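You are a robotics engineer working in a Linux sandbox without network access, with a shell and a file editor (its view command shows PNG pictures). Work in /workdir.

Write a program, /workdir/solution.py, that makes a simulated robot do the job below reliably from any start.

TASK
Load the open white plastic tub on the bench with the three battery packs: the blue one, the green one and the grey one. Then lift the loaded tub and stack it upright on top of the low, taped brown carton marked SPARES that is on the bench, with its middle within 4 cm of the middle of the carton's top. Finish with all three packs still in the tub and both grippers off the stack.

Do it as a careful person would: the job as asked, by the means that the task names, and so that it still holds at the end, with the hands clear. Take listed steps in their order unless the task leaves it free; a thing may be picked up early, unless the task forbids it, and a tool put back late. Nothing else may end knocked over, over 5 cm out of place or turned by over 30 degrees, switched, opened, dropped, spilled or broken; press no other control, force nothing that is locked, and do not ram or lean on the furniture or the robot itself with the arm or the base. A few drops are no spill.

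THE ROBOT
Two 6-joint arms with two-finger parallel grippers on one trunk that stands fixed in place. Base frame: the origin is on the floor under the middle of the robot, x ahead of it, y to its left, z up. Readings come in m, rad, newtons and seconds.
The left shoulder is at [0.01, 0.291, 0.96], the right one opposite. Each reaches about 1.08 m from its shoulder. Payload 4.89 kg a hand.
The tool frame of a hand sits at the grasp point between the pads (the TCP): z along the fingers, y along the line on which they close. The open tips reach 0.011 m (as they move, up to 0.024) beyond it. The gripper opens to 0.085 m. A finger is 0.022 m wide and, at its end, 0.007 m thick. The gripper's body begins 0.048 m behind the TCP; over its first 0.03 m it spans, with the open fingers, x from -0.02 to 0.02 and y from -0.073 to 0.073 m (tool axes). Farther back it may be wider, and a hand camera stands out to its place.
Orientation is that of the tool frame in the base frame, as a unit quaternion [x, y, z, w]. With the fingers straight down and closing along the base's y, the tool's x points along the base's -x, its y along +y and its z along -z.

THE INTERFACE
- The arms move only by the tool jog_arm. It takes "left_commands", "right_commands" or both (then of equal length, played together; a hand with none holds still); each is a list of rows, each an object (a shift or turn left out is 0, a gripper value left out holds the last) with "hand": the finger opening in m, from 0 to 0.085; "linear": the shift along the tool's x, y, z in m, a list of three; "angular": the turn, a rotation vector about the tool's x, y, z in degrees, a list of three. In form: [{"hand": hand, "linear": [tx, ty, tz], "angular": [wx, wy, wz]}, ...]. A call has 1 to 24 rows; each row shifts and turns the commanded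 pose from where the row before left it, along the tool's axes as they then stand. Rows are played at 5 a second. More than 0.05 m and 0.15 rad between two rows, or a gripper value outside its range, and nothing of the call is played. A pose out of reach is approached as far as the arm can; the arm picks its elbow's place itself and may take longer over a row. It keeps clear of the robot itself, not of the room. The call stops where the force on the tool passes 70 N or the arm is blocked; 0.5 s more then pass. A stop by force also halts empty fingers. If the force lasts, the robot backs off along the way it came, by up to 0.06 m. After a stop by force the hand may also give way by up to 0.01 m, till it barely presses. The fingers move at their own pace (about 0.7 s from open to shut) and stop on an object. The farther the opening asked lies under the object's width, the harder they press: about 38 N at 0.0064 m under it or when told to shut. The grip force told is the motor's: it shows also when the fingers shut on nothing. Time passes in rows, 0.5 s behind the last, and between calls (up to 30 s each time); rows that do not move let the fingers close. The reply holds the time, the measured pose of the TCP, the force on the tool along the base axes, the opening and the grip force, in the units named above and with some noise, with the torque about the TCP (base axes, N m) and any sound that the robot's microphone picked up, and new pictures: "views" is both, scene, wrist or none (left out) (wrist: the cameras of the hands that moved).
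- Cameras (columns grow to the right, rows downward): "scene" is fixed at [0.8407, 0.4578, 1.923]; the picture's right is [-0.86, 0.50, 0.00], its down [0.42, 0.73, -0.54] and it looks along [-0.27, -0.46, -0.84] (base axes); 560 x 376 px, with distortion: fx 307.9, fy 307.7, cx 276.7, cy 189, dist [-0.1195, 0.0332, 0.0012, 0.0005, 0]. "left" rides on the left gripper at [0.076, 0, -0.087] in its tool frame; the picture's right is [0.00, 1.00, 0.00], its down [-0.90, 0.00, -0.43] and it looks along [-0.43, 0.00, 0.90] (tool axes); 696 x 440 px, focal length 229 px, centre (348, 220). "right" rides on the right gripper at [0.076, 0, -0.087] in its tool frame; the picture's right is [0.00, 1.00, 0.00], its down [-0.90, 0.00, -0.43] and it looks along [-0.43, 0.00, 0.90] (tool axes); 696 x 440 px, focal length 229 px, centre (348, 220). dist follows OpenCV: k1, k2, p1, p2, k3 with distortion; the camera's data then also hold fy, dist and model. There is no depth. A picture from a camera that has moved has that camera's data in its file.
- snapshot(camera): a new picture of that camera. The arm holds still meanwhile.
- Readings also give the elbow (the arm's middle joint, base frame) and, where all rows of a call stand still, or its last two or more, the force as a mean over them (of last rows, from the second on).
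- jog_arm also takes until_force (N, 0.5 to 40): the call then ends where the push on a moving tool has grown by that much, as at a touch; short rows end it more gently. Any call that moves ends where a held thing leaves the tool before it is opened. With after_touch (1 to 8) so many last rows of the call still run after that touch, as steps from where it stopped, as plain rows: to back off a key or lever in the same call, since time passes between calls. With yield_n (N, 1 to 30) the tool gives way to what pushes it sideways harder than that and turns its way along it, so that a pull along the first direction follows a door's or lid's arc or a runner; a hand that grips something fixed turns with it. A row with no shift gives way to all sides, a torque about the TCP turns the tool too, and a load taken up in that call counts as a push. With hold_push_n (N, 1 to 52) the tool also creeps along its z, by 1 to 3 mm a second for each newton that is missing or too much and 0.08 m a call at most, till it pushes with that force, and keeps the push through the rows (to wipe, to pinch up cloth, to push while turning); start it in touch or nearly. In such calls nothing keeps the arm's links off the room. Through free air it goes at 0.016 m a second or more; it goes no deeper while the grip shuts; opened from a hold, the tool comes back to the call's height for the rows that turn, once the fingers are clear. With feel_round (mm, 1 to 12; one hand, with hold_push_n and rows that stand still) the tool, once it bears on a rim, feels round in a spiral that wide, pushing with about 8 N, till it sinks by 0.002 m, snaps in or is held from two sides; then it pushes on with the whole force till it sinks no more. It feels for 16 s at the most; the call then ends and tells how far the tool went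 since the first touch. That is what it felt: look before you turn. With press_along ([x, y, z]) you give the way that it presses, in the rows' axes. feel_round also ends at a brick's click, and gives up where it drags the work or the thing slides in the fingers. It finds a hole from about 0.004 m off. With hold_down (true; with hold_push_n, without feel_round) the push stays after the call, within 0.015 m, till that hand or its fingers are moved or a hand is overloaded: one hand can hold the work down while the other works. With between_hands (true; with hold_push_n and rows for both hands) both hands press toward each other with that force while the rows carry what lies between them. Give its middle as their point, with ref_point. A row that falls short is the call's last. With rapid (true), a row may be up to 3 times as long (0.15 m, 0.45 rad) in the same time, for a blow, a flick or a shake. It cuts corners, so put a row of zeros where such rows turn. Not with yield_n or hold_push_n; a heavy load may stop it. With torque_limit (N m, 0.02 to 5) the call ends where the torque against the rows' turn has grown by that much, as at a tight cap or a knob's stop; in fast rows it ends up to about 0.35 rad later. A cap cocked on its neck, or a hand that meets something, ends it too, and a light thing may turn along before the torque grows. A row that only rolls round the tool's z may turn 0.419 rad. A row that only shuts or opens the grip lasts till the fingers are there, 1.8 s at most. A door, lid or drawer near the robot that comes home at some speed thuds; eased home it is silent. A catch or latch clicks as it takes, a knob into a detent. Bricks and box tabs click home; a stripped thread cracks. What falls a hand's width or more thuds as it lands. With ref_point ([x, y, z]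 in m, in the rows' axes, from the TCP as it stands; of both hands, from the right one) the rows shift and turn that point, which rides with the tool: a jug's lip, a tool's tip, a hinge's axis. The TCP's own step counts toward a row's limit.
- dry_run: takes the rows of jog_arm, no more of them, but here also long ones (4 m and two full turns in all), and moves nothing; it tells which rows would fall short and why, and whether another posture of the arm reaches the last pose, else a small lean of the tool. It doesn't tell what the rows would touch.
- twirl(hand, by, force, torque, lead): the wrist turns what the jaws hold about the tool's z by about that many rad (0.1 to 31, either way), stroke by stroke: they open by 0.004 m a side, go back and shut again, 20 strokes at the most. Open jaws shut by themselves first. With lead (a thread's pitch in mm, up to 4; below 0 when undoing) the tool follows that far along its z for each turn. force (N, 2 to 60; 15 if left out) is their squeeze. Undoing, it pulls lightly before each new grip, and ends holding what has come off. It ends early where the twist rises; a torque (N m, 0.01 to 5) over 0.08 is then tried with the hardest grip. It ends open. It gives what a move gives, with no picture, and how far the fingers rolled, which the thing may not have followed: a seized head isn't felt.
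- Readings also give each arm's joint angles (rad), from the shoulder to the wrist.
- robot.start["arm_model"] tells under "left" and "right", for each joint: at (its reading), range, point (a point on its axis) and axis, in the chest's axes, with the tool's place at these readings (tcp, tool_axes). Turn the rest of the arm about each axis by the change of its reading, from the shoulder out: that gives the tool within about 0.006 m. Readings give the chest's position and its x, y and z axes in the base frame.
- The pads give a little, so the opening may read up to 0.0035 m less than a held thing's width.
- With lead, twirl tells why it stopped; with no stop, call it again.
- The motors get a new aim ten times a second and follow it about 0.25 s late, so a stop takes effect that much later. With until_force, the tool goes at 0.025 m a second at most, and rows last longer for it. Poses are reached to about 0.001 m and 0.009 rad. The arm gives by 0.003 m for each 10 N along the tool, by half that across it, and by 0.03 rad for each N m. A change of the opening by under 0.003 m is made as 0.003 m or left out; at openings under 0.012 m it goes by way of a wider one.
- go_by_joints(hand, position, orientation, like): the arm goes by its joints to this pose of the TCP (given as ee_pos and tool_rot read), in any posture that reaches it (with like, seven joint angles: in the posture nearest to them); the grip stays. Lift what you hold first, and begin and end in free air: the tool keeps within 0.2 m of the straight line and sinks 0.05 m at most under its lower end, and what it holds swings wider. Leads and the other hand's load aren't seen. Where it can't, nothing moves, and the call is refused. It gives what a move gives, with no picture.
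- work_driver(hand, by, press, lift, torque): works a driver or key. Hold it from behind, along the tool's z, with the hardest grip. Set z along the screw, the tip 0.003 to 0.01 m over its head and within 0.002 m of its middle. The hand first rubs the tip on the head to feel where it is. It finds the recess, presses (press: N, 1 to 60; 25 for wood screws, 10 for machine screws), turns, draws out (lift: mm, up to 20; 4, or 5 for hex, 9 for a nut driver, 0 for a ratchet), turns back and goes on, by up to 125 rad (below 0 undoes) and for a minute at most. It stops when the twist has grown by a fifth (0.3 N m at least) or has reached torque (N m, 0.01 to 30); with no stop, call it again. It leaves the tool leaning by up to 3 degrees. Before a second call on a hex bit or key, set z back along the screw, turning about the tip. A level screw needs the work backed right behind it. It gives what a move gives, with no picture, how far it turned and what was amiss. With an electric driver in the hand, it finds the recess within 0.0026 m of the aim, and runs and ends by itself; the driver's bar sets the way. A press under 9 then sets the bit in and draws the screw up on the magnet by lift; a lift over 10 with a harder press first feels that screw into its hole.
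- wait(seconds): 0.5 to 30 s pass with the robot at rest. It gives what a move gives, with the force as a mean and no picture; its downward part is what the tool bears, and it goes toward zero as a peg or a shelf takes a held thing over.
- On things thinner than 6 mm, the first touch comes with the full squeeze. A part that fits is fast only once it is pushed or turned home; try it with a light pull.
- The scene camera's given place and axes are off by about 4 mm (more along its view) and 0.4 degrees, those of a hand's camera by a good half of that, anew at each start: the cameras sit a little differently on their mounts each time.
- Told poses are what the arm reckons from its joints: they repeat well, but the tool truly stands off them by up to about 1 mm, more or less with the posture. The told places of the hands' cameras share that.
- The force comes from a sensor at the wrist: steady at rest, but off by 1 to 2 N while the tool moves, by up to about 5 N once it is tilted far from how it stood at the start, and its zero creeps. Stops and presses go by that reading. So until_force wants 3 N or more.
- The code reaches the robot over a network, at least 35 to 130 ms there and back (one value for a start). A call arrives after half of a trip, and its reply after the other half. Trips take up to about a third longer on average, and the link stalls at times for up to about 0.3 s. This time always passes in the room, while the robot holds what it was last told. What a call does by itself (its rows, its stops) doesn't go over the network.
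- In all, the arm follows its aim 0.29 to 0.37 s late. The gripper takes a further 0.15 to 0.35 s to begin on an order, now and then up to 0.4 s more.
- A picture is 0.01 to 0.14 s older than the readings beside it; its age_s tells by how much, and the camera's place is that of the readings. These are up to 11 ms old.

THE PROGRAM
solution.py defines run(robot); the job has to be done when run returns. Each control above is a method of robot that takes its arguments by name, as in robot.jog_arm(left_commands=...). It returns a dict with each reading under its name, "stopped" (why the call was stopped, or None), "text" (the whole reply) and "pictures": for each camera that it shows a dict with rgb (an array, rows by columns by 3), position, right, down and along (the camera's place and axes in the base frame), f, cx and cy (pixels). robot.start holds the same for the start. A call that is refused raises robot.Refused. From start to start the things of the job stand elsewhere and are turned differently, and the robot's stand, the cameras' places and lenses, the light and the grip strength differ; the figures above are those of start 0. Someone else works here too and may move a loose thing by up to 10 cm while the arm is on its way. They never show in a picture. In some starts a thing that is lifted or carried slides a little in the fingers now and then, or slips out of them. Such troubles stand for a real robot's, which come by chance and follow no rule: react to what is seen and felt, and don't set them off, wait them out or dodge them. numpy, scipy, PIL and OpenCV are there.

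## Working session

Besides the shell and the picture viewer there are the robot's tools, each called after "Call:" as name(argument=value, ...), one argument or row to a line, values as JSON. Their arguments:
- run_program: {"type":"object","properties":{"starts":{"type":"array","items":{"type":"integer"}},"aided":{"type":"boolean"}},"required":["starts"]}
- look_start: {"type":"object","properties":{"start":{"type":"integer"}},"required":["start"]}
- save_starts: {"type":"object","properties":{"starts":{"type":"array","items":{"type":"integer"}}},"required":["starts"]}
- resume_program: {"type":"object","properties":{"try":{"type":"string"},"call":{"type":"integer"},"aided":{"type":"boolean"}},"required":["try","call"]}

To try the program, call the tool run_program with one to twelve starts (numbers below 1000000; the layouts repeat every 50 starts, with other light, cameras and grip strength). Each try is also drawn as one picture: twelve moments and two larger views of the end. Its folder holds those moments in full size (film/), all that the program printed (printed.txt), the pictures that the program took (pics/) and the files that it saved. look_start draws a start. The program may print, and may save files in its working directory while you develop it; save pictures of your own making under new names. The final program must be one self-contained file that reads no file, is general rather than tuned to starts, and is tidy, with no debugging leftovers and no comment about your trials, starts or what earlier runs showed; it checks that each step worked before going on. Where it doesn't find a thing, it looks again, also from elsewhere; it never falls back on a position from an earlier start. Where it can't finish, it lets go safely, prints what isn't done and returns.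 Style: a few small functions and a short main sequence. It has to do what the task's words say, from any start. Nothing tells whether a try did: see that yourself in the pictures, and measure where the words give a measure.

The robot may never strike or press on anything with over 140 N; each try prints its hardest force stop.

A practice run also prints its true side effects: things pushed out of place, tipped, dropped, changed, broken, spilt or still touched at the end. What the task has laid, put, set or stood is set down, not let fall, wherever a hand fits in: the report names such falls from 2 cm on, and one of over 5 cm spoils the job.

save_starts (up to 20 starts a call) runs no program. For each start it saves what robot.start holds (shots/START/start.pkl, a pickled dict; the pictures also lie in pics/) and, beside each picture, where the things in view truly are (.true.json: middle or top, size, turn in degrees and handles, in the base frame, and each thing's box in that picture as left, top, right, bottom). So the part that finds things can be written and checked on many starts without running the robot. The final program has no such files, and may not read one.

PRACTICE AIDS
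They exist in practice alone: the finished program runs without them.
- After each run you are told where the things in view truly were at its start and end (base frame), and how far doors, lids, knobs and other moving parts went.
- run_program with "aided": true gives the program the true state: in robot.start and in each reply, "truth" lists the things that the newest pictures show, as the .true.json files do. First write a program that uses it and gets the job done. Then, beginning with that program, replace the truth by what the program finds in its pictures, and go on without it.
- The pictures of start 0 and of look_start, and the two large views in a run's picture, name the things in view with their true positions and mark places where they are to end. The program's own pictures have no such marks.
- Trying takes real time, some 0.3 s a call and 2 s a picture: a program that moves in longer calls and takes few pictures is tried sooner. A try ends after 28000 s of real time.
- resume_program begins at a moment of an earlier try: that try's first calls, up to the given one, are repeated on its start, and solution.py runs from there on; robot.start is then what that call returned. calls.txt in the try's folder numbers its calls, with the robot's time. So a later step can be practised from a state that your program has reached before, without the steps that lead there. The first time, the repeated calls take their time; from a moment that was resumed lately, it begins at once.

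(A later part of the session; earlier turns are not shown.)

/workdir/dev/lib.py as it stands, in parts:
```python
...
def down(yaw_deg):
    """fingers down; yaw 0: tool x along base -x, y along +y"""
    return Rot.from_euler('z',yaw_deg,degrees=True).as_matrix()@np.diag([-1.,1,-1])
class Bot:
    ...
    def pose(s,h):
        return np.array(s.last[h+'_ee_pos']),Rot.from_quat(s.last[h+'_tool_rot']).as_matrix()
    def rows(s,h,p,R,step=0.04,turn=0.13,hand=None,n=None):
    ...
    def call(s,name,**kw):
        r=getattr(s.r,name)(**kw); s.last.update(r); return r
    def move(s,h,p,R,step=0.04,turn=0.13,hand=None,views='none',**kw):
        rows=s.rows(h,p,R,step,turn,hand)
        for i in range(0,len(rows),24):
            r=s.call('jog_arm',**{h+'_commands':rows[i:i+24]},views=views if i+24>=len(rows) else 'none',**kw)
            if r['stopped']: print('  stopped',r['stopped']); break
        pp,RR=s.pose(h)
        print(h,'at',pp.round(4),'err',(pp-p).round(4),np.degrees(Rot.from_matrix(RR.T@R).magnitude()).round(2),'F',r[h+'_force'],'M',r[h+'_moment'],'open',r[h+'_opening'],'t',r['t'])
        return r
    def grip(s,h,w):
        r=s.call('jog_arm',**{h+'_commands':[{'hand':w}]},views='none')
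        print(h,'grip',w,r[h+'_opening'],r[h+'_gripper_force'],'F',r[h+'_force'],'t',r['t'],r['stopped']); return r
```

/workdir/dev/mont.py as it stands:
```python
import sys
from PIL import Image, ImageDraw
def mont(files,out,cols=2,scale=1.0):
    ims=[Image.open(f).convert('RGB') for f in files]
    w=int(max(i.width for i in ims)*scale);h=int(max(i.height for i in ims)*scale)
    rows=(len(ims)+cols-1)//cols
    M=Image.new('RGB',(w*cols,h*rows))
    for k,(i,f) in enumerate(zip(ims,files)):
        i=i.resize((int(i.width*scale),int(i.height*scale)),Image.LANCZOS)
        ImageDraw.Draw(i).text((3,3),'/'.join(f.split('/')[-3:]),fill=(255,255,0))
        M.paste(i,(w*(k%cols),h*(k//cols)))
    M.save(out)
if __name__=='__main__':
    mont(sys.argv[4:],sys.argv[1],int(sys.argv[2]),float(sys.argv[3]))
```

View /workdir/runs/004_start19/film.png

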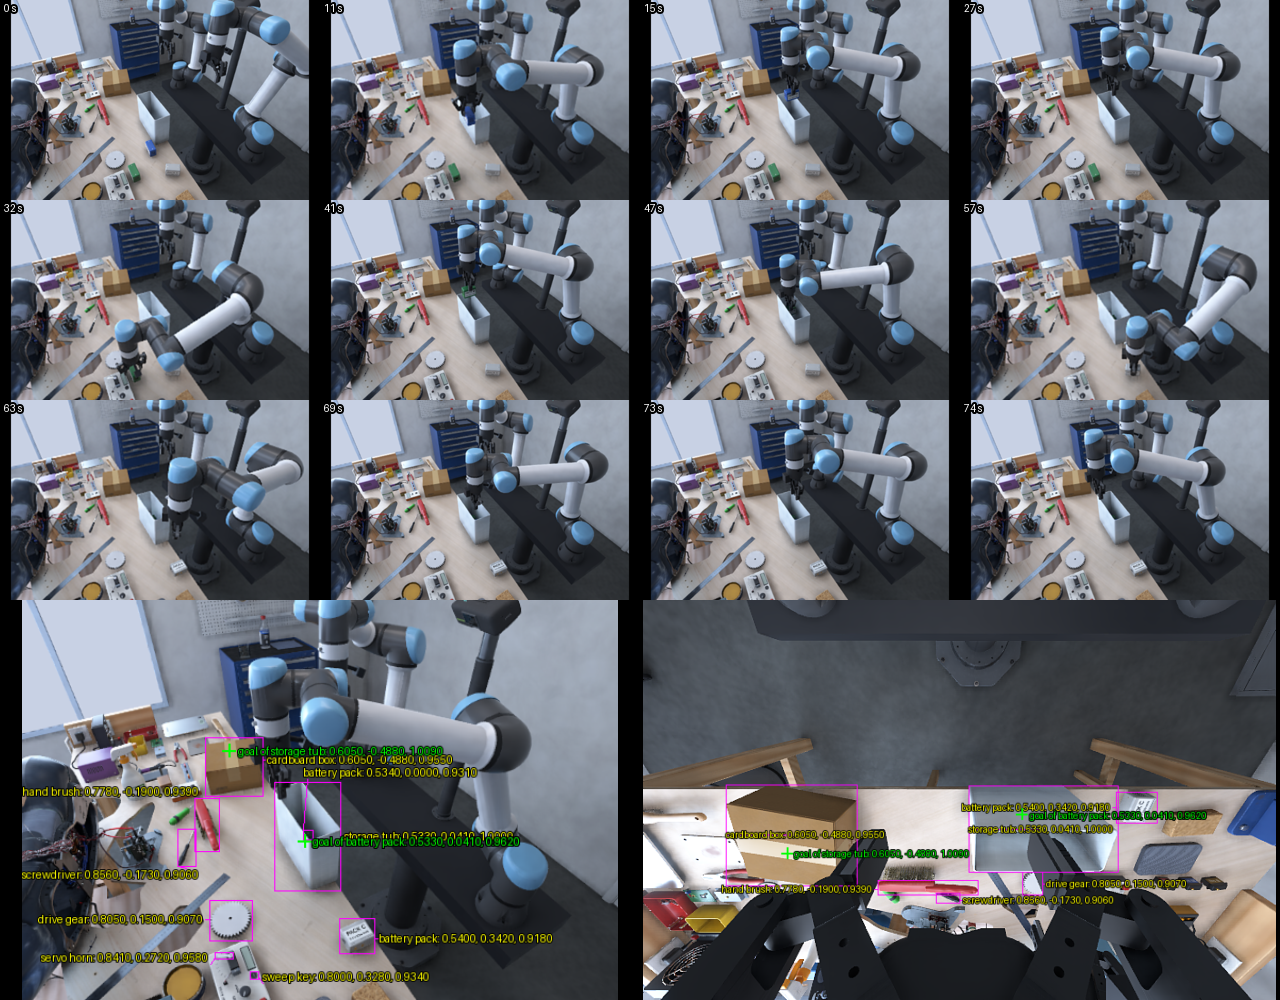

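```bash
cd /workdir; cat > dev/p3.py <<'E'
def wrap(a,m): return (a+m/2)%m-m/2
def show(r,name):
    for t in r['truth']:
        if name in t['name']: print('     ',t)
def run(robot):
    b=Bot(robot)
    T=robot.start['truth']
    tub=[t for t in T if 'tub' in t['name']][0]
    box=[t for t in T if 'box' in t['name']][0]
    packs=[t for t in T if 'pack' in t['name']]
    c=np.array(tub['centre']); ty=wrap(tub['yaw']-90,180)
    u=down(ty)[:,1]
    h='left'
    b.move('right',[0.45,-0.45,1.29],down(0))
    for k,(p,off) in enumerate(zip(packs,(0,-1,1))):
        x,y,_=p['centre']; yaw=wrap(p['yaw'],180)
        b.move(h,[x,y,1.2],down(yaw),hand=0.06)
        b.move(h,[x,y,0.945],down(yaw),views='wrist')
        b.grip(h,0.0)
        r=b.move(h,[x,y,1.17],down(yaw),views='both');show(r,'pack')
        q=c+u*off*0.045
        R=down(ty)@Rot.from_euler('x',-8*off,degrees=True).as_matrix()
        print(R[:,2],u*off)
        r=b.move(h,[q[0],q[1],1.17],R,views='both');show(r,'pack')
        r=b.move(h,[q[0],q[1],1.0],R,views='both',until_force=4);show(r,'pack')
        r=b.grip(h,0.046); print([l for l in r['text'].split('\n') if 'left_' not in l and 'right_' not in l])
        pp,_=b.pose(h)
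        r=b.move(h,[pp[0],pp[1],1.17],R,views='both');show(r,'')
    b.move(h,[0.45,0.45,1.29],down(0))
    h='right'
    R=down(ty+90); n=R[:,1]
    if n[0]>0: n=-n
    g=c+n*0.0435
    b.move(h,[g[0],g[1],1.17],R,hand=0.04,views='both')
    b.move(h,[g[0],g[1],1.075],R,views='both')
    r=b.call('wait',seconds=0.5);print(r[h+'_force'],r[h+'_moment'])
    b.grip(h,0.0)
    r=b.move(h,[g[0],g[1],1.095],R,step=0.01,views='both');show(r,'tub')
    r=b.move(h,[g[0],g[1],1.215],R,step=0.02,views='both');show(r,'tub')
    r=b.call('wait',seconds=0.5);print(r[h+'_force'],r[h+'_moment'])
    g=np.array(box['centre'])+n*0.0435
    r=b.move(h,[g[0],g[1],1.215],R,step=0.02,views='both');show(r,'tub')
    r=b.move(h,[g[0],g[1],1.17],R,step=0.01,views='both',until_force=6);show(r,'tub')
    r=b.call('wait',seconds=0.5);print(r[h+'_force'],r[h+'_moment'])
    b.grip(h,0.04)
    r=b.move(h,[g[0],g[1],1.29],R,views='both');show(r,'')
    b.move('right',[0.45,-0.45,1.29],down(0),views='both')
E
cat dev/lib.py dev/p3.py > solution.py
```

```text
(no output)
```

Call:
run_program(
  starts=[19],
  aided=true,
)

```text
start 19: the program ran to its end; ended at 100 s after 40 calls; force stops 0; side effects: none; picture: runs/005_start19/film.png
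truly, at the start (base frame, m): battery pack middle [0.614, 0.18, 0.927], turned -93.0 degrees; storage tub middle [0.533, 0.041, 1.0], turned -90.0 degrees; battery pack middle [0.744, 0.272, 0.927], turned 90.0 degrees; battery pack middle [0.573, 0.342, 0.927], turned -31.0 degrees; cardboard box middle [0.605, -0.488, 0.955], turned 168.0 degrees
truly, at the end (base frame, m): battery pack middle [0.606, -0.487, 1.041], turned -180.0 degrees; storage tub middle [0.605, -0.487, 1.11], turned -90.0 degrees; battery pack middle [0.606, -0.553, 1.041], turned 179.0 degrees; battery pack middle [0.59, 0.336, 0.927], turned -28.0 degrees; cardboard box middle [0.605, -0.488, 0.955], turned 168.0 degrees; sanding block middle [0.59, 0.51, 0.915], turned -85.0 degrees; vice jaw middle [0.511, 0.72, 0.97], slid to 0.0 (shut 0.0, open 0.08)
truly, parts that move: servo horn turns from -70 (shut) to 70 (open) degrees: 22 at the start, 22 to 22 on the way, 22 at the end; sweep key slides from 0 (shut) to 2 (open) mm: -0 at the start, -0 to -0 on the way, -0 at the end; servo dial turns from 0 (shut) to 120 (open) degrees: 0 at the start, 0 to 0 on the way, 0 at the end; servo tester switch slides from 0 (shut) to 10 (open) mm: 0 at the start, 0 to 0 on the way, 0 at the end; output key slides from 0 (shut) to 2 (open) mm: -0 at the start, -0 to -0 on the way, -0 at the end; voltage dial turns from 0 (shut) to 120 (open) degrees: 0 at the start, 0 to 0 on the way, 0 at the end; supply switch slides from 0 (shut) to 10 (open) mm: -0 at the start, -0 to -0 on the way, -0 at the end; vice jaw slides from 0 (shut) to 80 (open) mm: 0 at the start, 0 to 0 on the way, 0 at the end
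.6] [0.22, 0.17, -0.01]
right at [ 0.5631 -0.4884  1.2159] err [ 0.0016 -0.0004  0.0009] 0.18 F [-0.7, 1.0, -6.2] M [-0.07, 0.13, 0.01] open 0.0027 t 90.3
      {'name': 'storage tub', 'centre': [0.606, -0.487, 1.14], 'size': [0.235, 0.09, 0.2], 'yaw': -90.0, 'tilt': 0, 'foot_top_z': [1.04, 1.241]}
  stopped stopped in row 5 (right hand): the force on the tool changed by as much as was asked; the commanded pose now lies on the row's line, as far along as the tool got
right at [ 0.5618 -0.4879  1.1847] err [0.0003 0.0001 0.0147] 0.4 F [-1.2, -0.6, -3.6] M [-0.05, -0.04, -0.04] open 0.0027 t 92.6
      {'name': 'storage tub', 'centre': [0.606, -0.487, 1.11], 'size': [0.235, 0.09, 0.2], 'yaw': -90.0, 'tilt': 0, 'foot_top_z': [1.01, 1.21]}
[-1.2, -1.0, -4.8] [0.25, 0.02, 0.0]
right grip 0.04 0.0402 0.0 F [-1.0, -1.1, 0.1] t 95.2 None
right at [ 0.5625 -0.488   1.2894] err [ 0.001   0.     -0.0006] 0.23 F [0.1, -0.8, -0.1] M [0.12, 0.02, -0.03] open 0.0402 t 96.5
      {'name': 'battery pack', 'centre': [0.606, -0.487, 1.041], 'size': [0.07, 0.036, 0.055], 'yaw': -180.0, 'tilt': 0, 'foot_top_z': [1.014, 1.069]}
      {'name': 'storage tub', 'centre': [0.605, -0.487, 1.11], 'size': [0.235, 0.09, 0.2], 'yaw': -90.0, 'tilt': 0, 'foot_top_z': [1.01, 1.21]}
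      {'name': 'battery pack', 'centre': [0.606, -0.553, 1.041], 'size': [0.07, 0.036, 0.055], 'yaw': 179.0, 'tilt': 0, 'foot_top_z': [1.014, 1.069]}
      {'name': 'battery pack', 'centre': [0.59, 0.336, 0.927], 'size': [0.07, 0.036, 0.055], 'yaw': -28.0, 'tilt': 0, 'foot_top_z': [0.9, 0.955]}
      {'name': 'cardboard box', 'centre': [0.605, -0.488, 0.955], 'size': [0.2, 0.21, 0.11], 'yaw': 168.0, 'tilt': 0, 'foot_top_z': [0.9, 1.01]}
      {'name': 'sanding block', 'centre': [0.59, 0.51, 0.915], 'size': [0.11, 0.062, 0.03], 'yaw': -85.0, 'tilt': 0, 'foot_top_z': [0.9, 0.93]}
      {'name': 'vice jaw', 'centre': [0.511, 0.72, 0.97], 'moves': 'slides', 'axis': [-1.0, 0.0, 0.0], 'now': 0.0, 'shut_open': [0.0, 0.08]}
      {'name': 'flux remover bottle trigger', 'centre': [0.944, -0.535, 1.08], 'handles': [[0.938, -0.535, 1.075]], 'moves': 'turns', 'axis': [0.0, -1.0, 0.0], 'pivot': [0.949, -0.535, 1.103], 'now': -0.0, 'shut_open': [0.0, 20.0]}
      {'name': 'fuse tester', 'centre': [0.81, -0.46, 0.916], 'size': [0.075, 0.11, 0.032], 'yaw': -90.0, 'tilt': 0, 'foot_top_z': [0.9, 0.932]}
right at [ 0.4502 -0.4495  1.2899] err [ 0.0002  0.0005 -0.0001] 0.6 F [0.0, -0.3, -0.2] M [0.04, -0.01, 0.0] open 0.0402 t 99.9
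```

```bash
cd /workdir; grep -vE "joints allow|gear|brush|servo|screwdriver|sweep|sanding|vice|flux|fuse" runs/005_start19/printed.txt | sed "s/'size': \[[^]]*\], //; s/'name': //" | cut -c1-260 | head -120
```

```text
right at [ 0.4501 -0.4493  1.2897] err [ 0.0001  0.0007 -0.0003] 0.38 F [0.1, 0.5, 0.0] M [-0.09, 0.02, -0.02] open 0.085 t 2.5
left at [0.6139 0.1804 1.2   ] err [-0.0001  0.0004  0.    ] 0.23 F [-0.3, -0.1, 0.9] M [0.0, -0.05, 0.01] open 0.0605 t 5.6
left at [0.615  0.18   0.9453] err [0.001  0.     0.0003] 0.26 F [0.1, 0.0, 0.9] M [-0.01, 0.02, 0.01] open 0.0605 t 7.8
left grip 0.0 0.0359 42.5 F [-0.2, 0.3, 1.0] t 10.2 None
left at [0.6142 0.1796 1.17  ] err [ 0.0002 -0.0004  0.    ] 0.26 F [-0.1, -0.3, -1.4] M [0.03, -0.01, 0.0] open 0.0359 t 12.1
      {'battery pack', 'centre': [0.615, 0.179, 1.152], 'yaw': -93.0, 'tilt': 0, 'foot_top_z': [1.125, 1.18]}
      {'battery pack', 'centre': [0.744, 0.272, 0.927], 'yaw': 90.0, 'tilt': 0, 'foot_top_z': [0.9, 0.955]}
      {'battery pack', 'centre': [0.573, 0.342, 0.927], 'yaw': -31.0, 'tilt': 0, 'foot_top_z': [0.9, 0.955]}
[ 0.  0. -1.] [0. 0. 0.]
left at [0.5334 0.0411 1.1706] err [0.0004 0.0001 0.0006] 0.26 F [0.1, 0.3, -1.1] M [-0.03, 0.03, 0.01] open 0.0359 t 15.2
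      {'battery pack', 'centre': [0.534, 0.04, 1.153], 'yaw': 180.0, 'tilt': 0, 'foot_top_z': [1.125, 1.18]}
      {'battery pack', 'centre': [0.744, 0.272, 0.927], 'yaw': 90.0, 'tilt': 0, 'foot_top_z': [0.9, 0.955]}
      {'battery pack', 'centre': [0.573, 0.342, 0.927], 'yaw': -31.0, 'tilt': 0, 'foot_top_z': [0.9, 0.955]}
  stopped stopped in row 5 (left hand): the force on the tool changed by as much as was asked; the commanded pose now lies on the row's line, as far along as the tool got
left at [0.5325 0.0411 1.0168] err [-0.0005  0.0001  0.0168] 0.26 F [-0.6, 0.1, -0.3] M [-0.02, -0.1, -0.01] open 0.0359 t 22.4
      {'battery pack', 'centre': [0.534, 0.04, 0.999], 'yaw': 180.0, 'tilt': 0, 'foot_top_z': [0.971, 1.026]}
      {'battery pack', 'centre': [0.744, 0.272, 0.927], 'yaw': 90.0, 'tilt': 0, 'foot_top_z': [0.9, 0.955]}
      {'battery pack', 'centre': [0.573, 0.342, 0.927], 'yaw': -31.0, 'tilt': 0, 'foot_top_z': [0.9, 0.955]}
left grip 0.046 0.046 0.2 F [-0.5, 0.5, 0.4] t 23.7 None
left at [0.5319 0.0403 1.1701] err [-0.0005 -0.0008  0.0001] 0.32 F [-0.2, -0.1, 0.1] M [-0.01, -0.03, -0.01] open 0.046 t 25.2
      {'battery pack', 'centre': [0.534, 0.041, 0.931], 'yaw': -179.0, 'tilt': 0, 'foot_top_z': [0.904, 0.959]}
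      {'storage tub', 'centre': [0.533, 0.041, 1.0], 'yaw': -90.0, 'tilt': 0, 'foot_top_z': [0.9, 1.1]}
      {'battery pack', 'centre': [0.744, 0.272, 0.927], 'yaw': 90.0, 'tilt': 0, 'foot_top_z': [0.9, 0.955]}
      {'battery pack', 'centre': [0.573, 0.342, 0.927], 'yaw': -31.0, 'tilt': 0, 'foot_top_z': [0.9, 0.955]}
      {'cardboard box', 'centre': [0.605, -0.488, 0.955], 'yaw': 168.0, 'tilt': 0, 'foot_top_z': [0.9, 1.01]}
left at [0.7438 0.2729 1.1999] err [-0.0002  0.0009 -0.0001] 0.26 F [-0.2, -0.4, -0.2] M [0.04, -0.05, 0.0] open 0.0601 t 28.6
left at [0.7453 0.2716 0.9449] err [ 0.0013 -0.0004 -0.0001] 0.3 F [-0.7, -0.3, 1.5] M [0.04, -0.06, 0.01] open 0.0601 t 30.7
left grip 0.0 0.0359 42.6 F [-0.4, 0.0, 3.4] t 32.9 None
left at [0.7427 0.2724 1.1695] err [-0.0013  0.0004 -0.0005] 0.18 F [-0.4, -0.1, -1.4] M [0.01, -0.06, -0.01] open 0.0359 t 34.8
      {'battery pack', 'centre': [0.744, 0.273, 1.152], 'yaw': 90.0, 'tilt': 0, 'foot_top_z': [1.124, 1.18]}
      {'battery pack', 'centre': [0.573, 0.342, 0.927], 'yaw': -31.0, 'tilt': 0, 'foot_top_z': [0.9, 0.955]}
[ 0.         -0.1391731  -0.99026807] [-0. -1. -0.]
left at [ 0.532  -0.0033  1.1696] err [-0.001   0.0007 -0.0004] 0.27 F [0.2, 0.0, -1.0] M [0.0, 0.02, -0.01] open 0.0359 t 38.1
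      {'battery pack', 'centre': [0.534, 0.041, 0.931], 'yaw': -179.0, 'tilt': 0, 'foot_top_z': [0.904, 0.959]}
      {'battery pack', 'centre': [0.532, -0.007, 1.147], 'yaw': 180.0, 'tilt': 8, 'foot_top_z': [1.117, 1.177]}
      {'battery pack', 'centre': [0.573, 0.342, 0.927], 'yaw': -31.0, 'tilt': 0, 'foot_top_z': [0.9, 0.955]}
  stopped stopped in row 5 (left hand): the force on the tool changed by as much as was asked; the commanded pose now lies on the row's line, as far along as the tool got
left at [ 0.5333 -0.0043  1.019 ] err [ 0.0003 -0.0003  0.019 ] 0.46 F [0.1, 0.4, 0.8] M [0.01, -0.06, 0.03] open 0.0359 t 45.2
      {'battery pack', 'centre': [0.533, -0.008, 0.996], 'yaw': -180.0, 'tilt': 8, 'foot_top_z': [0.966, 1.027]}
      {'battery pack', 'centre': [0.573, 0.342, 0.927], 'yaw': -31.0, 'tilt': 0, 'foot_top_z': [0.9, 0.955]}
left grip 0.046 0.046 0.0 F [-0.2, -0.4, 0.9] t 46.5 None
left at [ 0.5334 -0.0039  1.17  ] err [0.0002 0.0004 0.    ] 0.35 F [-0.3, 0.4, -0.1] M [-0.09, -0.05, 0.0] open 0.046 t 48.0
      {'battery pack', 'centre': [0.534, 0.041, 0.931], 'yaw': -179.0, 'tilt': 0, 'foot_top_z': [0.904, 0.959]}
      {'storage tub', 'centre': [0.533, 0.041, 1.0], 'yaw': -90.0, 'tilt': 0, 'foot_top_z': [0.9, 1.1]}
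      {'battery pack', 'centre': [0.534, -0.025, 0.931], 'yaw': 180.0, 'tilt': 0, 'foot_top_z': [0.904, 0.959]}
      {'battery pack', 'centre': [0.573, 0.342, 0.927], 'yaw': -31.0, 'tilt': 0, 'foot_top_z': [0.9, 0.955]}
      {'cardboard box', 'centre': [0.605, -0.488, 0.955], 'yaw': 168.0, 'tilt': 0, 'foot_top_z': [0.9, 1.01]}
left at [0.5719 0.3424 1.1998] err [-0.0011  0.0004 -0.0002] 0.22 F [0.2, -0.4, 0.4] M [0.06, 0.01, 0.0] open 0.0601 t 50.6
left at [0.5739 0.3416 0.9448] err [ 0.0009 -0.0004 -0.0002] 0.27 F [-0.5, -0.1, 0.7] M [0.01, -0.06, 0.02] open 0.0601 t 52.7
left grip 0.0 0.0359 43.0 F [-0.3, 0.0, 0.6] t 54.9 None
  stopped stopped in row 6 (left hand): the held thing left the tool; the commanded pose is now the measured one
left at [0.5727 0.3417 1.1435] err [-0.0003 -0.0003 -0.0265] 0.4 F [-0.1, 0.1, -0.3] M [-0.03, 0.0, 0.0] open 0.0 t 56.7
      {'battery pack', 'centre': [0.534, -0.025, 0.931], 'yaw': 180.0, 'tilt': 0, 'foot_top_z': [0.904, 0.959]}
      {'battery pack', 'centre': [0.59, 0.336, 0.927], 'yaw': -28.0, 'tilt': 0, 'foot_top_z': [0.9, 0.955]}
[ 0.          0.1391731  -0.99026807] [0. 1. 0.]
left at [0.5332 0.0857 1.1702] err [ 0.0002 -0.0003  0.0002] 0.21 F [-0.5, 0.3, 0.4] M [-0.06, -0.05, -0.02] open 0.0 t 58.8
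      {'battery pack', 'centre': [0.534, 0.041, 0.931], 'yaw': -179.0, 'tilt': 0, 'foot_top_z': [0.904, 0.959]}
      {'battery pack', 'centre': [0.534, -0.025, 0.931], 'yaw': 180.0, 'tilt': 0, 'foot_top_z': [0.904, 0.959]}
      {'battery pack', 'centre': [0.59, 0.336, 0.927], 'yaw': -28.0, 'tilt': 0, 'foot_top_z': [0.9, 0.955]}
  stopped stopped in row 5 (left hand): the force on the tool changed by as much as was asked; the commanded pose now lies on the row's line, as far along as the tool got
left at [0.5326 0.086  1.0195] err [-0.0004  0.      0.0195] 0.16 F [-0.6, -0.1, 1.9] M [-0.04, -0.13, 0.0] open 0.0 t 65.8
      {'battery pack', 'centre': [0.534, -0.025, 0.931], 'yaw': 180.0, 'tilt': 0, 'foot_top_z': [0.904, 0.959]}
      {'battery pack', 'centre': [0.59, 0.336, 0.927], 'yaw': -28.0, 'tilt': 0, 'foot_top_z': [0.9, 0.955]}
left grip 0.046 0.0464 0.1 F [-0.8, 0.1, 0.8] t 67.4 None
left at [0.533  0.086  1.1696] err [ 0.0005  0.     -0.0004] 0.49 F [-0.3, 0.0, 0.1] M [0.01, -0.05, -0.02] open 0.0464 t 68.9
      {'battery pack', 'centre': [0.534, 0.041, 0.931], 'yaw': -179.0, 'tilt': 0, 'foot_top_z': [0.904, 0.959]}
      {'storage tub', 'centre': [0.533, 0.041, 1.0], 'yaw': -89.0, 'tilt': 0, 'foot_top_z': [0.9, 1.1]}
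      {'battery pack', 'centre': [0.534, -0.025, 0.931], 'yaw': 180.0, 'tilt': 0, 'foot_top_z': [0.904, 0.959]}
      {'battery pack', 'centre': [0.59, 0.336, 0.927], 'yaw': -28.0, 'tilt': 0, 'foot_top_z': [0.9, 0.955]}
      {'cardboard box', 'centre': [0.605, -0.488, 0.955], 'yaw': 168.0, 'tilt': 0, 'foot_top_z': [0.9, 1.01]}
left at [0.4507 0.4498 1.2913] err [ 0.0007 -0.0002  0.0013] 0.34 F [-0.1, 0.1, -0.1] M [0.01, -0.03, 0.0] open 0.0464 t 71.6
right at [0.4887 0.0416 1.1692] err [-0.0008  0.0006 -0.0008] 0.23 F [-0.7, -1.1, 0.6] M [0.15, -0.13, 0.0] open 0.0402 t 75.0
right at [0.4895 0.0399 1.0754] err [-0.     -0.0011  0.0004] 0.26 F [-0.5, -0.8, 0.2] M [0.11, -0.08, 0.02] open 0.0402 t 76.4
[-0.4, -0.6, -0.1] [0.07, -0.07, 0.01]
right grip 0.0 0.0027 38.5 F [-0.9, -0.7, -0.1] t 79.0 None
right at [0.4902 0.0409 1.0953] err [ 0.0007 -0.0001  0.0003] 0.48 F [0.4, -0.4, -6.2] M [0.09, 0.22, -0.02] open 0.0027 t 80.5
      {'storage tub', 'centre': [0.534, 0.041, 1.02], 'yaw': -90.0, 'tilt': 0, 'foot_top_z': [0.92, 1.121]}
right at [0.4883 0.0411 1.215 ] err [-0.0012  0.0001  0.    ] 0.08 F [-0.4, -0.6, -6.1] M [0.18, 0.17, -0.02] open 0.0027 t 82.4
      {'storage tub', 'centre': [0.532, 0.042, 1.14], 'yaw': -90.0, 'tilt': 0, 'foot_top_z': [1.039, 1.24]}
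[-0.4, -0.9, -5.6] [0.22, 0.17, -0.01]
right at [ 0.5631 -0.4884  1.2159] err [ 0.0016 -0.0004  0.0009] 0.18 F [-0.7, 1.0, -6.2] M [-0.07, 0.13, 0.01] open 0.0027 t 90.3
      {'storage tub', 'centre': [0.606, -0.487, 1.14], 'yaw': -90.0, 'tilt': 0, 'foot_top_z': [1.04, 1.241]}
  stopped stopped in row 5 (right hand): the force on the tool changed by as much as was asked; the commanded pose now lies on the row's line, as far along as the tool got
right at [ 0.5618 -0.4879  1.1847] err [0.0003 0.0001 0.0147] 0.4 F [-1.2, -0.6, -3.6] M [-0.05, -0.04, -0.04] open 0.0027 t 92.6
      {'storage tub', 'centre': [0.606, -0.487, 1.11], 'yaw': -90.0, 'tilt': 0, 'foot_top_z': [1.01, 1.21]}
[-1.2, -1.0, -4.8] [0.25, 0.02, 0.0]
right grip 0.04 0.0402 0.0 F [-1.0, -1.1, 0.1] t 95.2 None
right at [ 0.5625 -0.488   1.2894] err [ 0.001   0.     -0.0006] 0.23 F [0.1, -0.8, -0.1] M [0.12, 0.02, -0.03] open 0.0402 t 96.5
      {'battery pack', 'centre': [0.606, -0.487, 1.041], 'yaw': -180.0, 'tilt': 0, 'foot_top_z': [1.014, 1.069]}
      {'storage tub', 'centre': [0.605, -0.487, 1.11], 'yaw': -90.0, 'tilt': 0, 'foot_top_z': [1.01, 1.21]}
      {'battery pack', 'centre': [0.606, -0.553, 1.041], 'yaw': 179.0, 'tilt': 0, 'foot_top_z': [1.014, 1.069]}
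      {'battery pack', 'centre': [0.59, 0.336, 0.927], 'yaw': -28.0, 'tilt': 0, 'foot_top_z': [0.9, 0.955]}
      {'cardboard box', 'centre': [0.605, -0.488, 0.955], 'yaw': 168.0, 'tilt': 0, 'foot_top_z': [0.9, 1.01]}
right at [ 0.4502 -0.4495  1.2899] err [ 0.0002  0.0005 -0.0001] 0.6 F [0.0, -0.3, -0.2] M [0.04, -0.01, 0.0] open 0.0402 t 99.9
```

View /workdir/runs/005_start19/film.png

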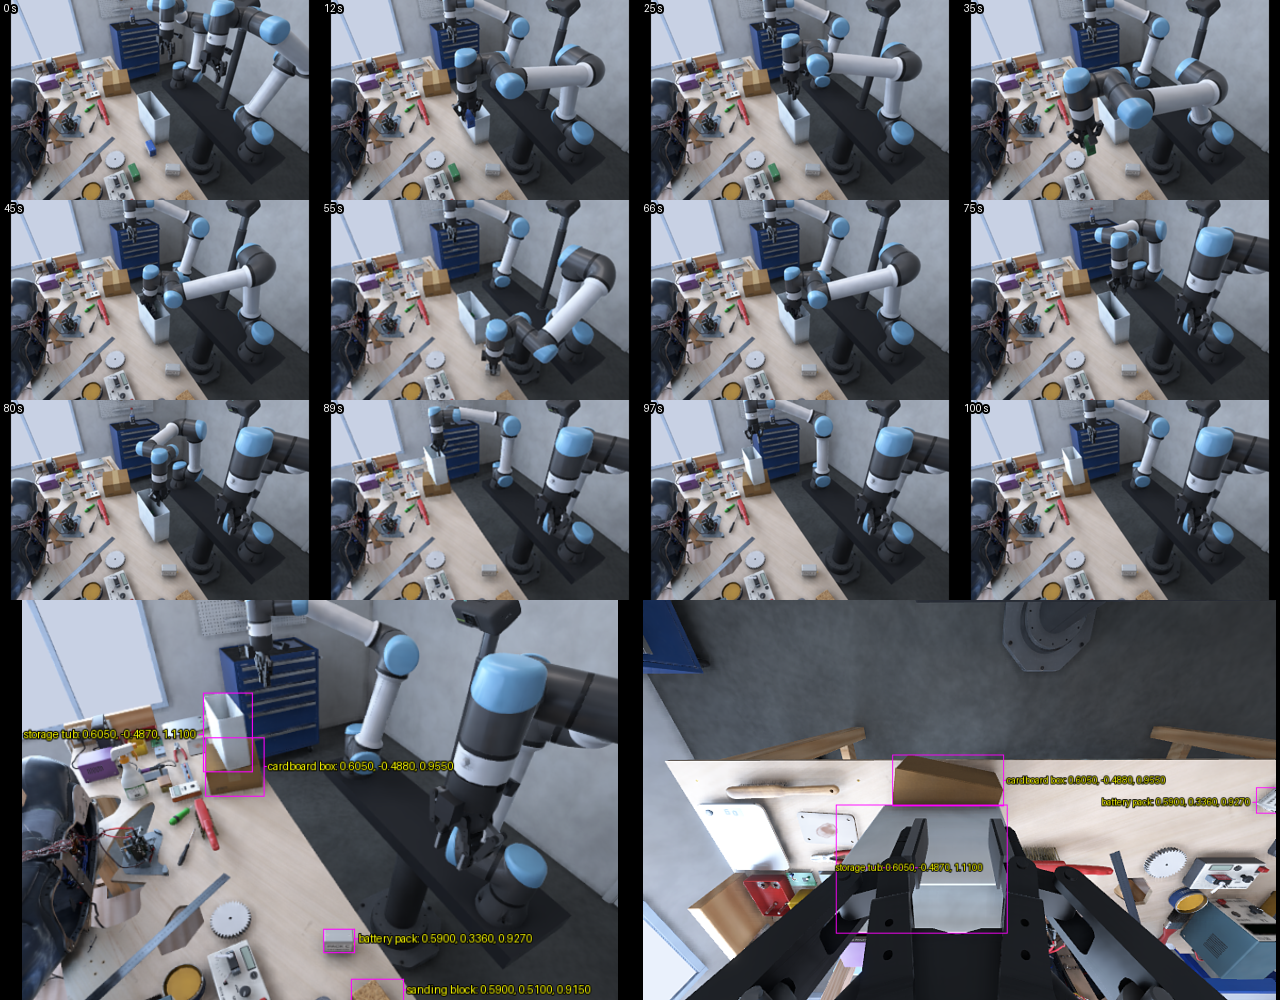

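```bash
cd /workdir; df -h /workdir /tmp | cat; P=runs/005_start19/pics; ls $P/*.png | xargs -n1 basename | tr '\n' ' '; python3 dev/mont.py /tmp/a.png 3 0.85 $(ls $P/*_left.png | sed -n '2,7p') $(ls $P/*_right.png | sed -n '2,7p')
```

```text
Filesystem      Size  Used Avail Use% Mounted on
/dev/vda        252G  1.6G   80G   2% /
/dev/vda        252G  1.6G   80G   2% /
000_left.png 000_right.png 000_scene.png 004_left.png 006_left.png 006_scene.png 007_left.png 007_scene.png 008_left.png 008_scene.png 010_left.png 010_scene.png 012_left.png 015_left.png 015_scene.png 016_left.png 016_scene.png 017_left.png 017_scene.png 019_left.png 019_scene.png 021_left.png 024_left.png 024_scene.png 025_left.png 025_scene.png 026_left.png 026_scene.png 028_left.png 028_scene.png 030_right.png 030_scene.png 031_right.png 031_scene.png 034_right.png 034_scene.png 035_right.png 035_scene.png 039_right.png 039_scene.png 040_right.png 040_scene.png 043_right.png 043_scene.png 044_right.png 044_scene.png 
```

View /tmp/a.png

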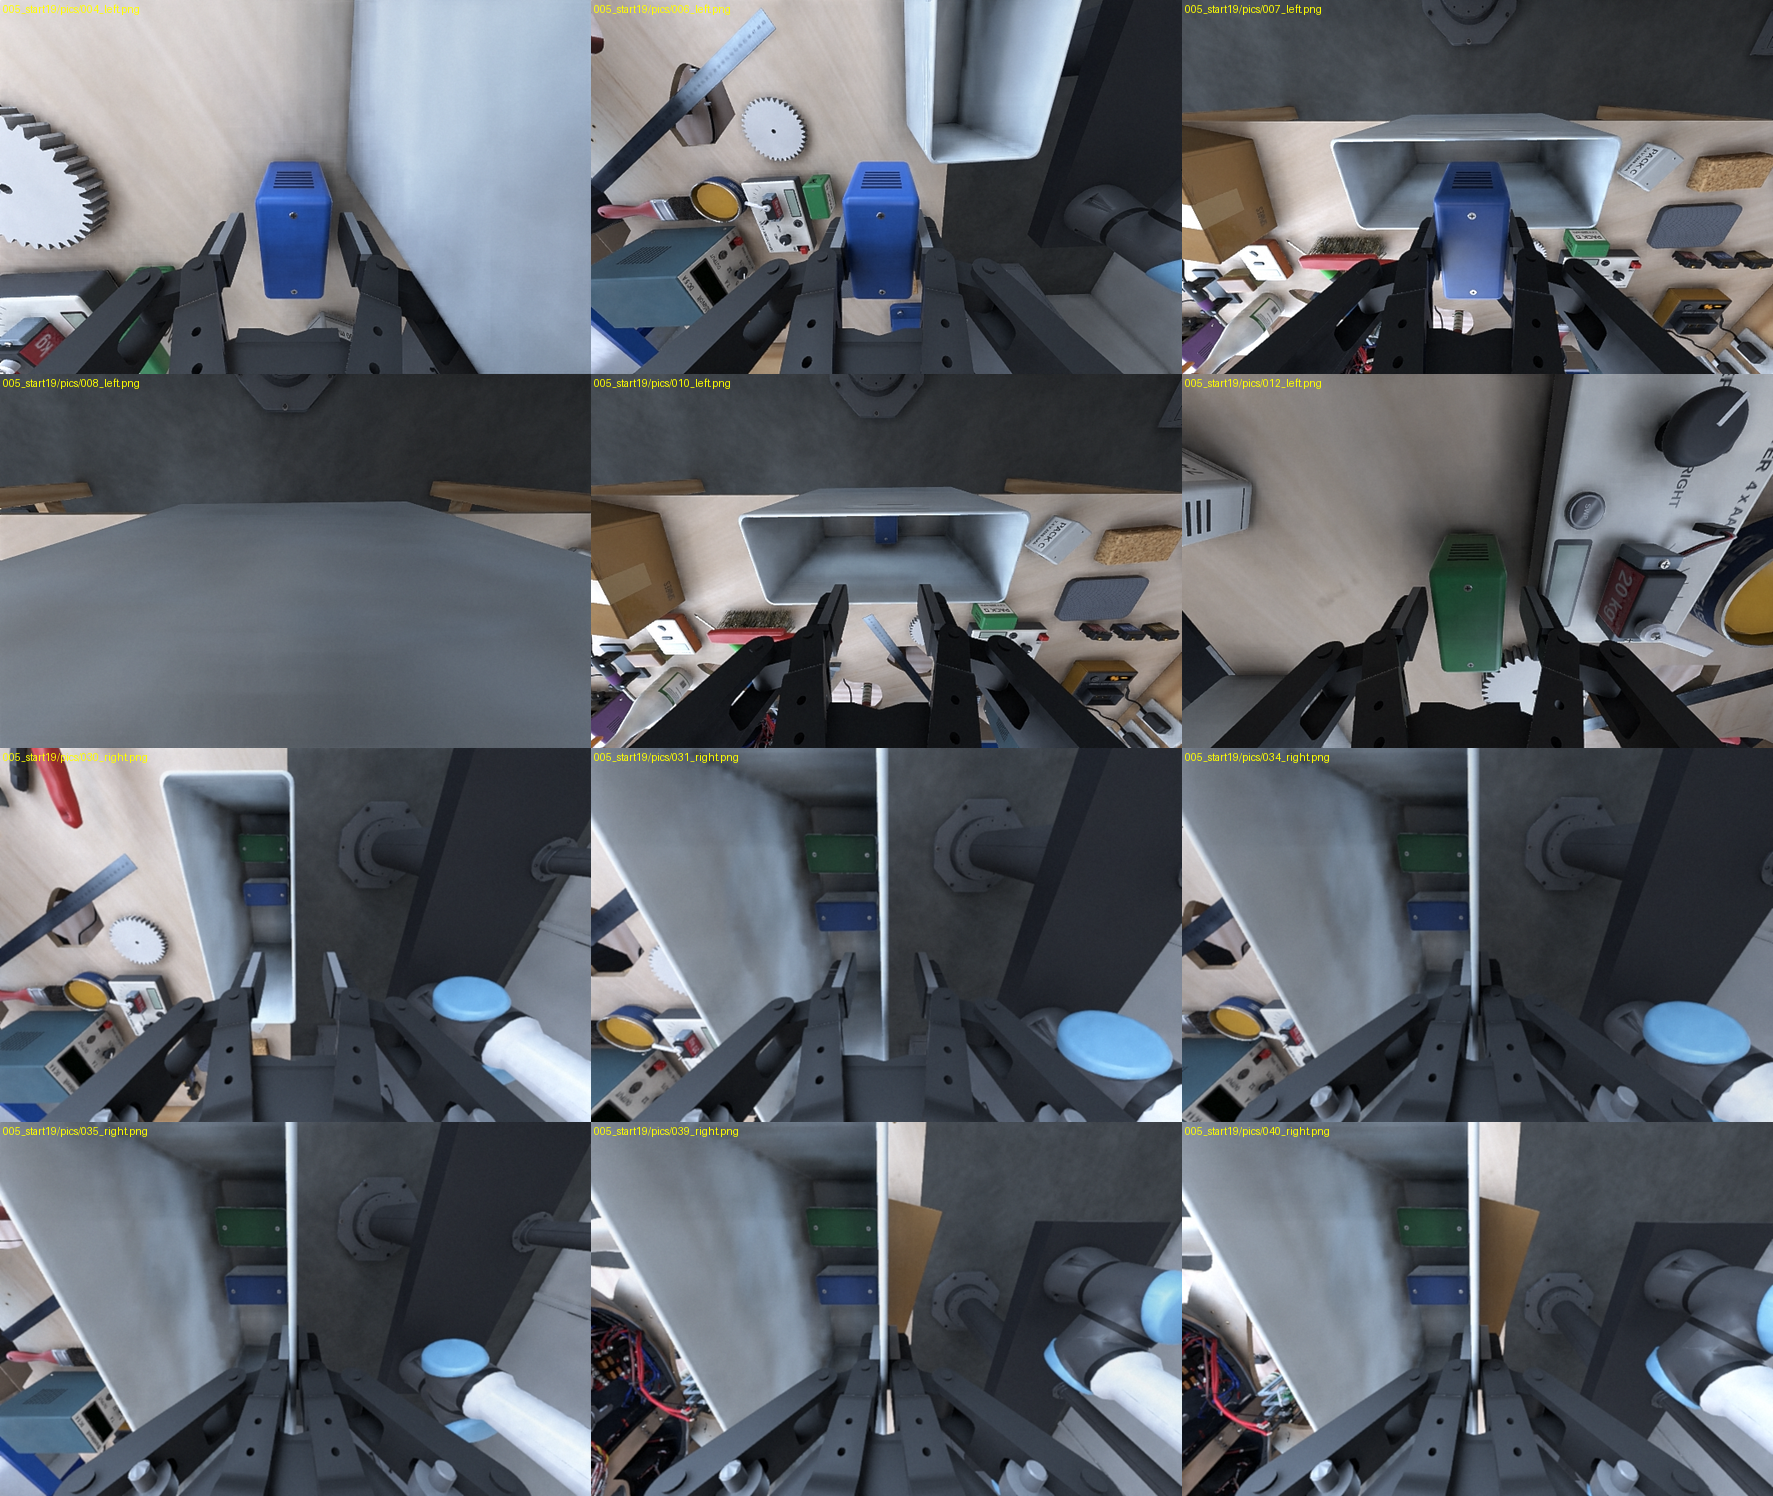

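```bash
cd /workdir; cat > dev/p4.py <<'E'
def wrap(a,m): return (a+m/2)%m-m/2
def run(robot):
    b=Bot(robot); log=[]
    T=robot.start['truth']
    def shot(tag,h,r):
        p=dict(r['pictures'][h]); p['rgb']=cv2.imencode('.png',p['rgb'])[1]
        log.append(dict(tag=tag,cam=h,pic=p,truth=r['truth'],opening=b.last.get(h+'_opening'),tcp=b.last.get(h+'_ee_pos'),rot=b.last.get(h+'_tool_rot')))
    def both(pl,pr,tag,yl=0,yr=0):
        n=max(len(b.rows('left',pl,down(yl))),len(b.rows('right',pr,down(yr))))
        r=b.call('jog_arm',left_commands=b.rows('left',pl,down(yl),n=n),right_commands=b.rows('right',pr,down(yr),n=n),views='wrist')
        print(r['stopped'],r['left_ee_pos'],r['right_ee_pos'])
        shot(tag+'L','left',r);shot(tag+'R','right',r)
    for h in ('scene','left','right'): shot('start',h,robot.start)
    both([0.67,0.36,1.25],[0.67,-0.12,1.25],'A')
    both([0.67,0.12,1.25],[0.67,-0.40,1.25],'B')
    both([0.70,0.22,1.25],[0.70,-0.22,1.25],'C',90,-90)
    pickle.dump(dict(log=log,truth=T),open('log.pkl','wb'))
E
cat dev/lib.py dev/p4.py > solution.py
```

```text
(no output)
```

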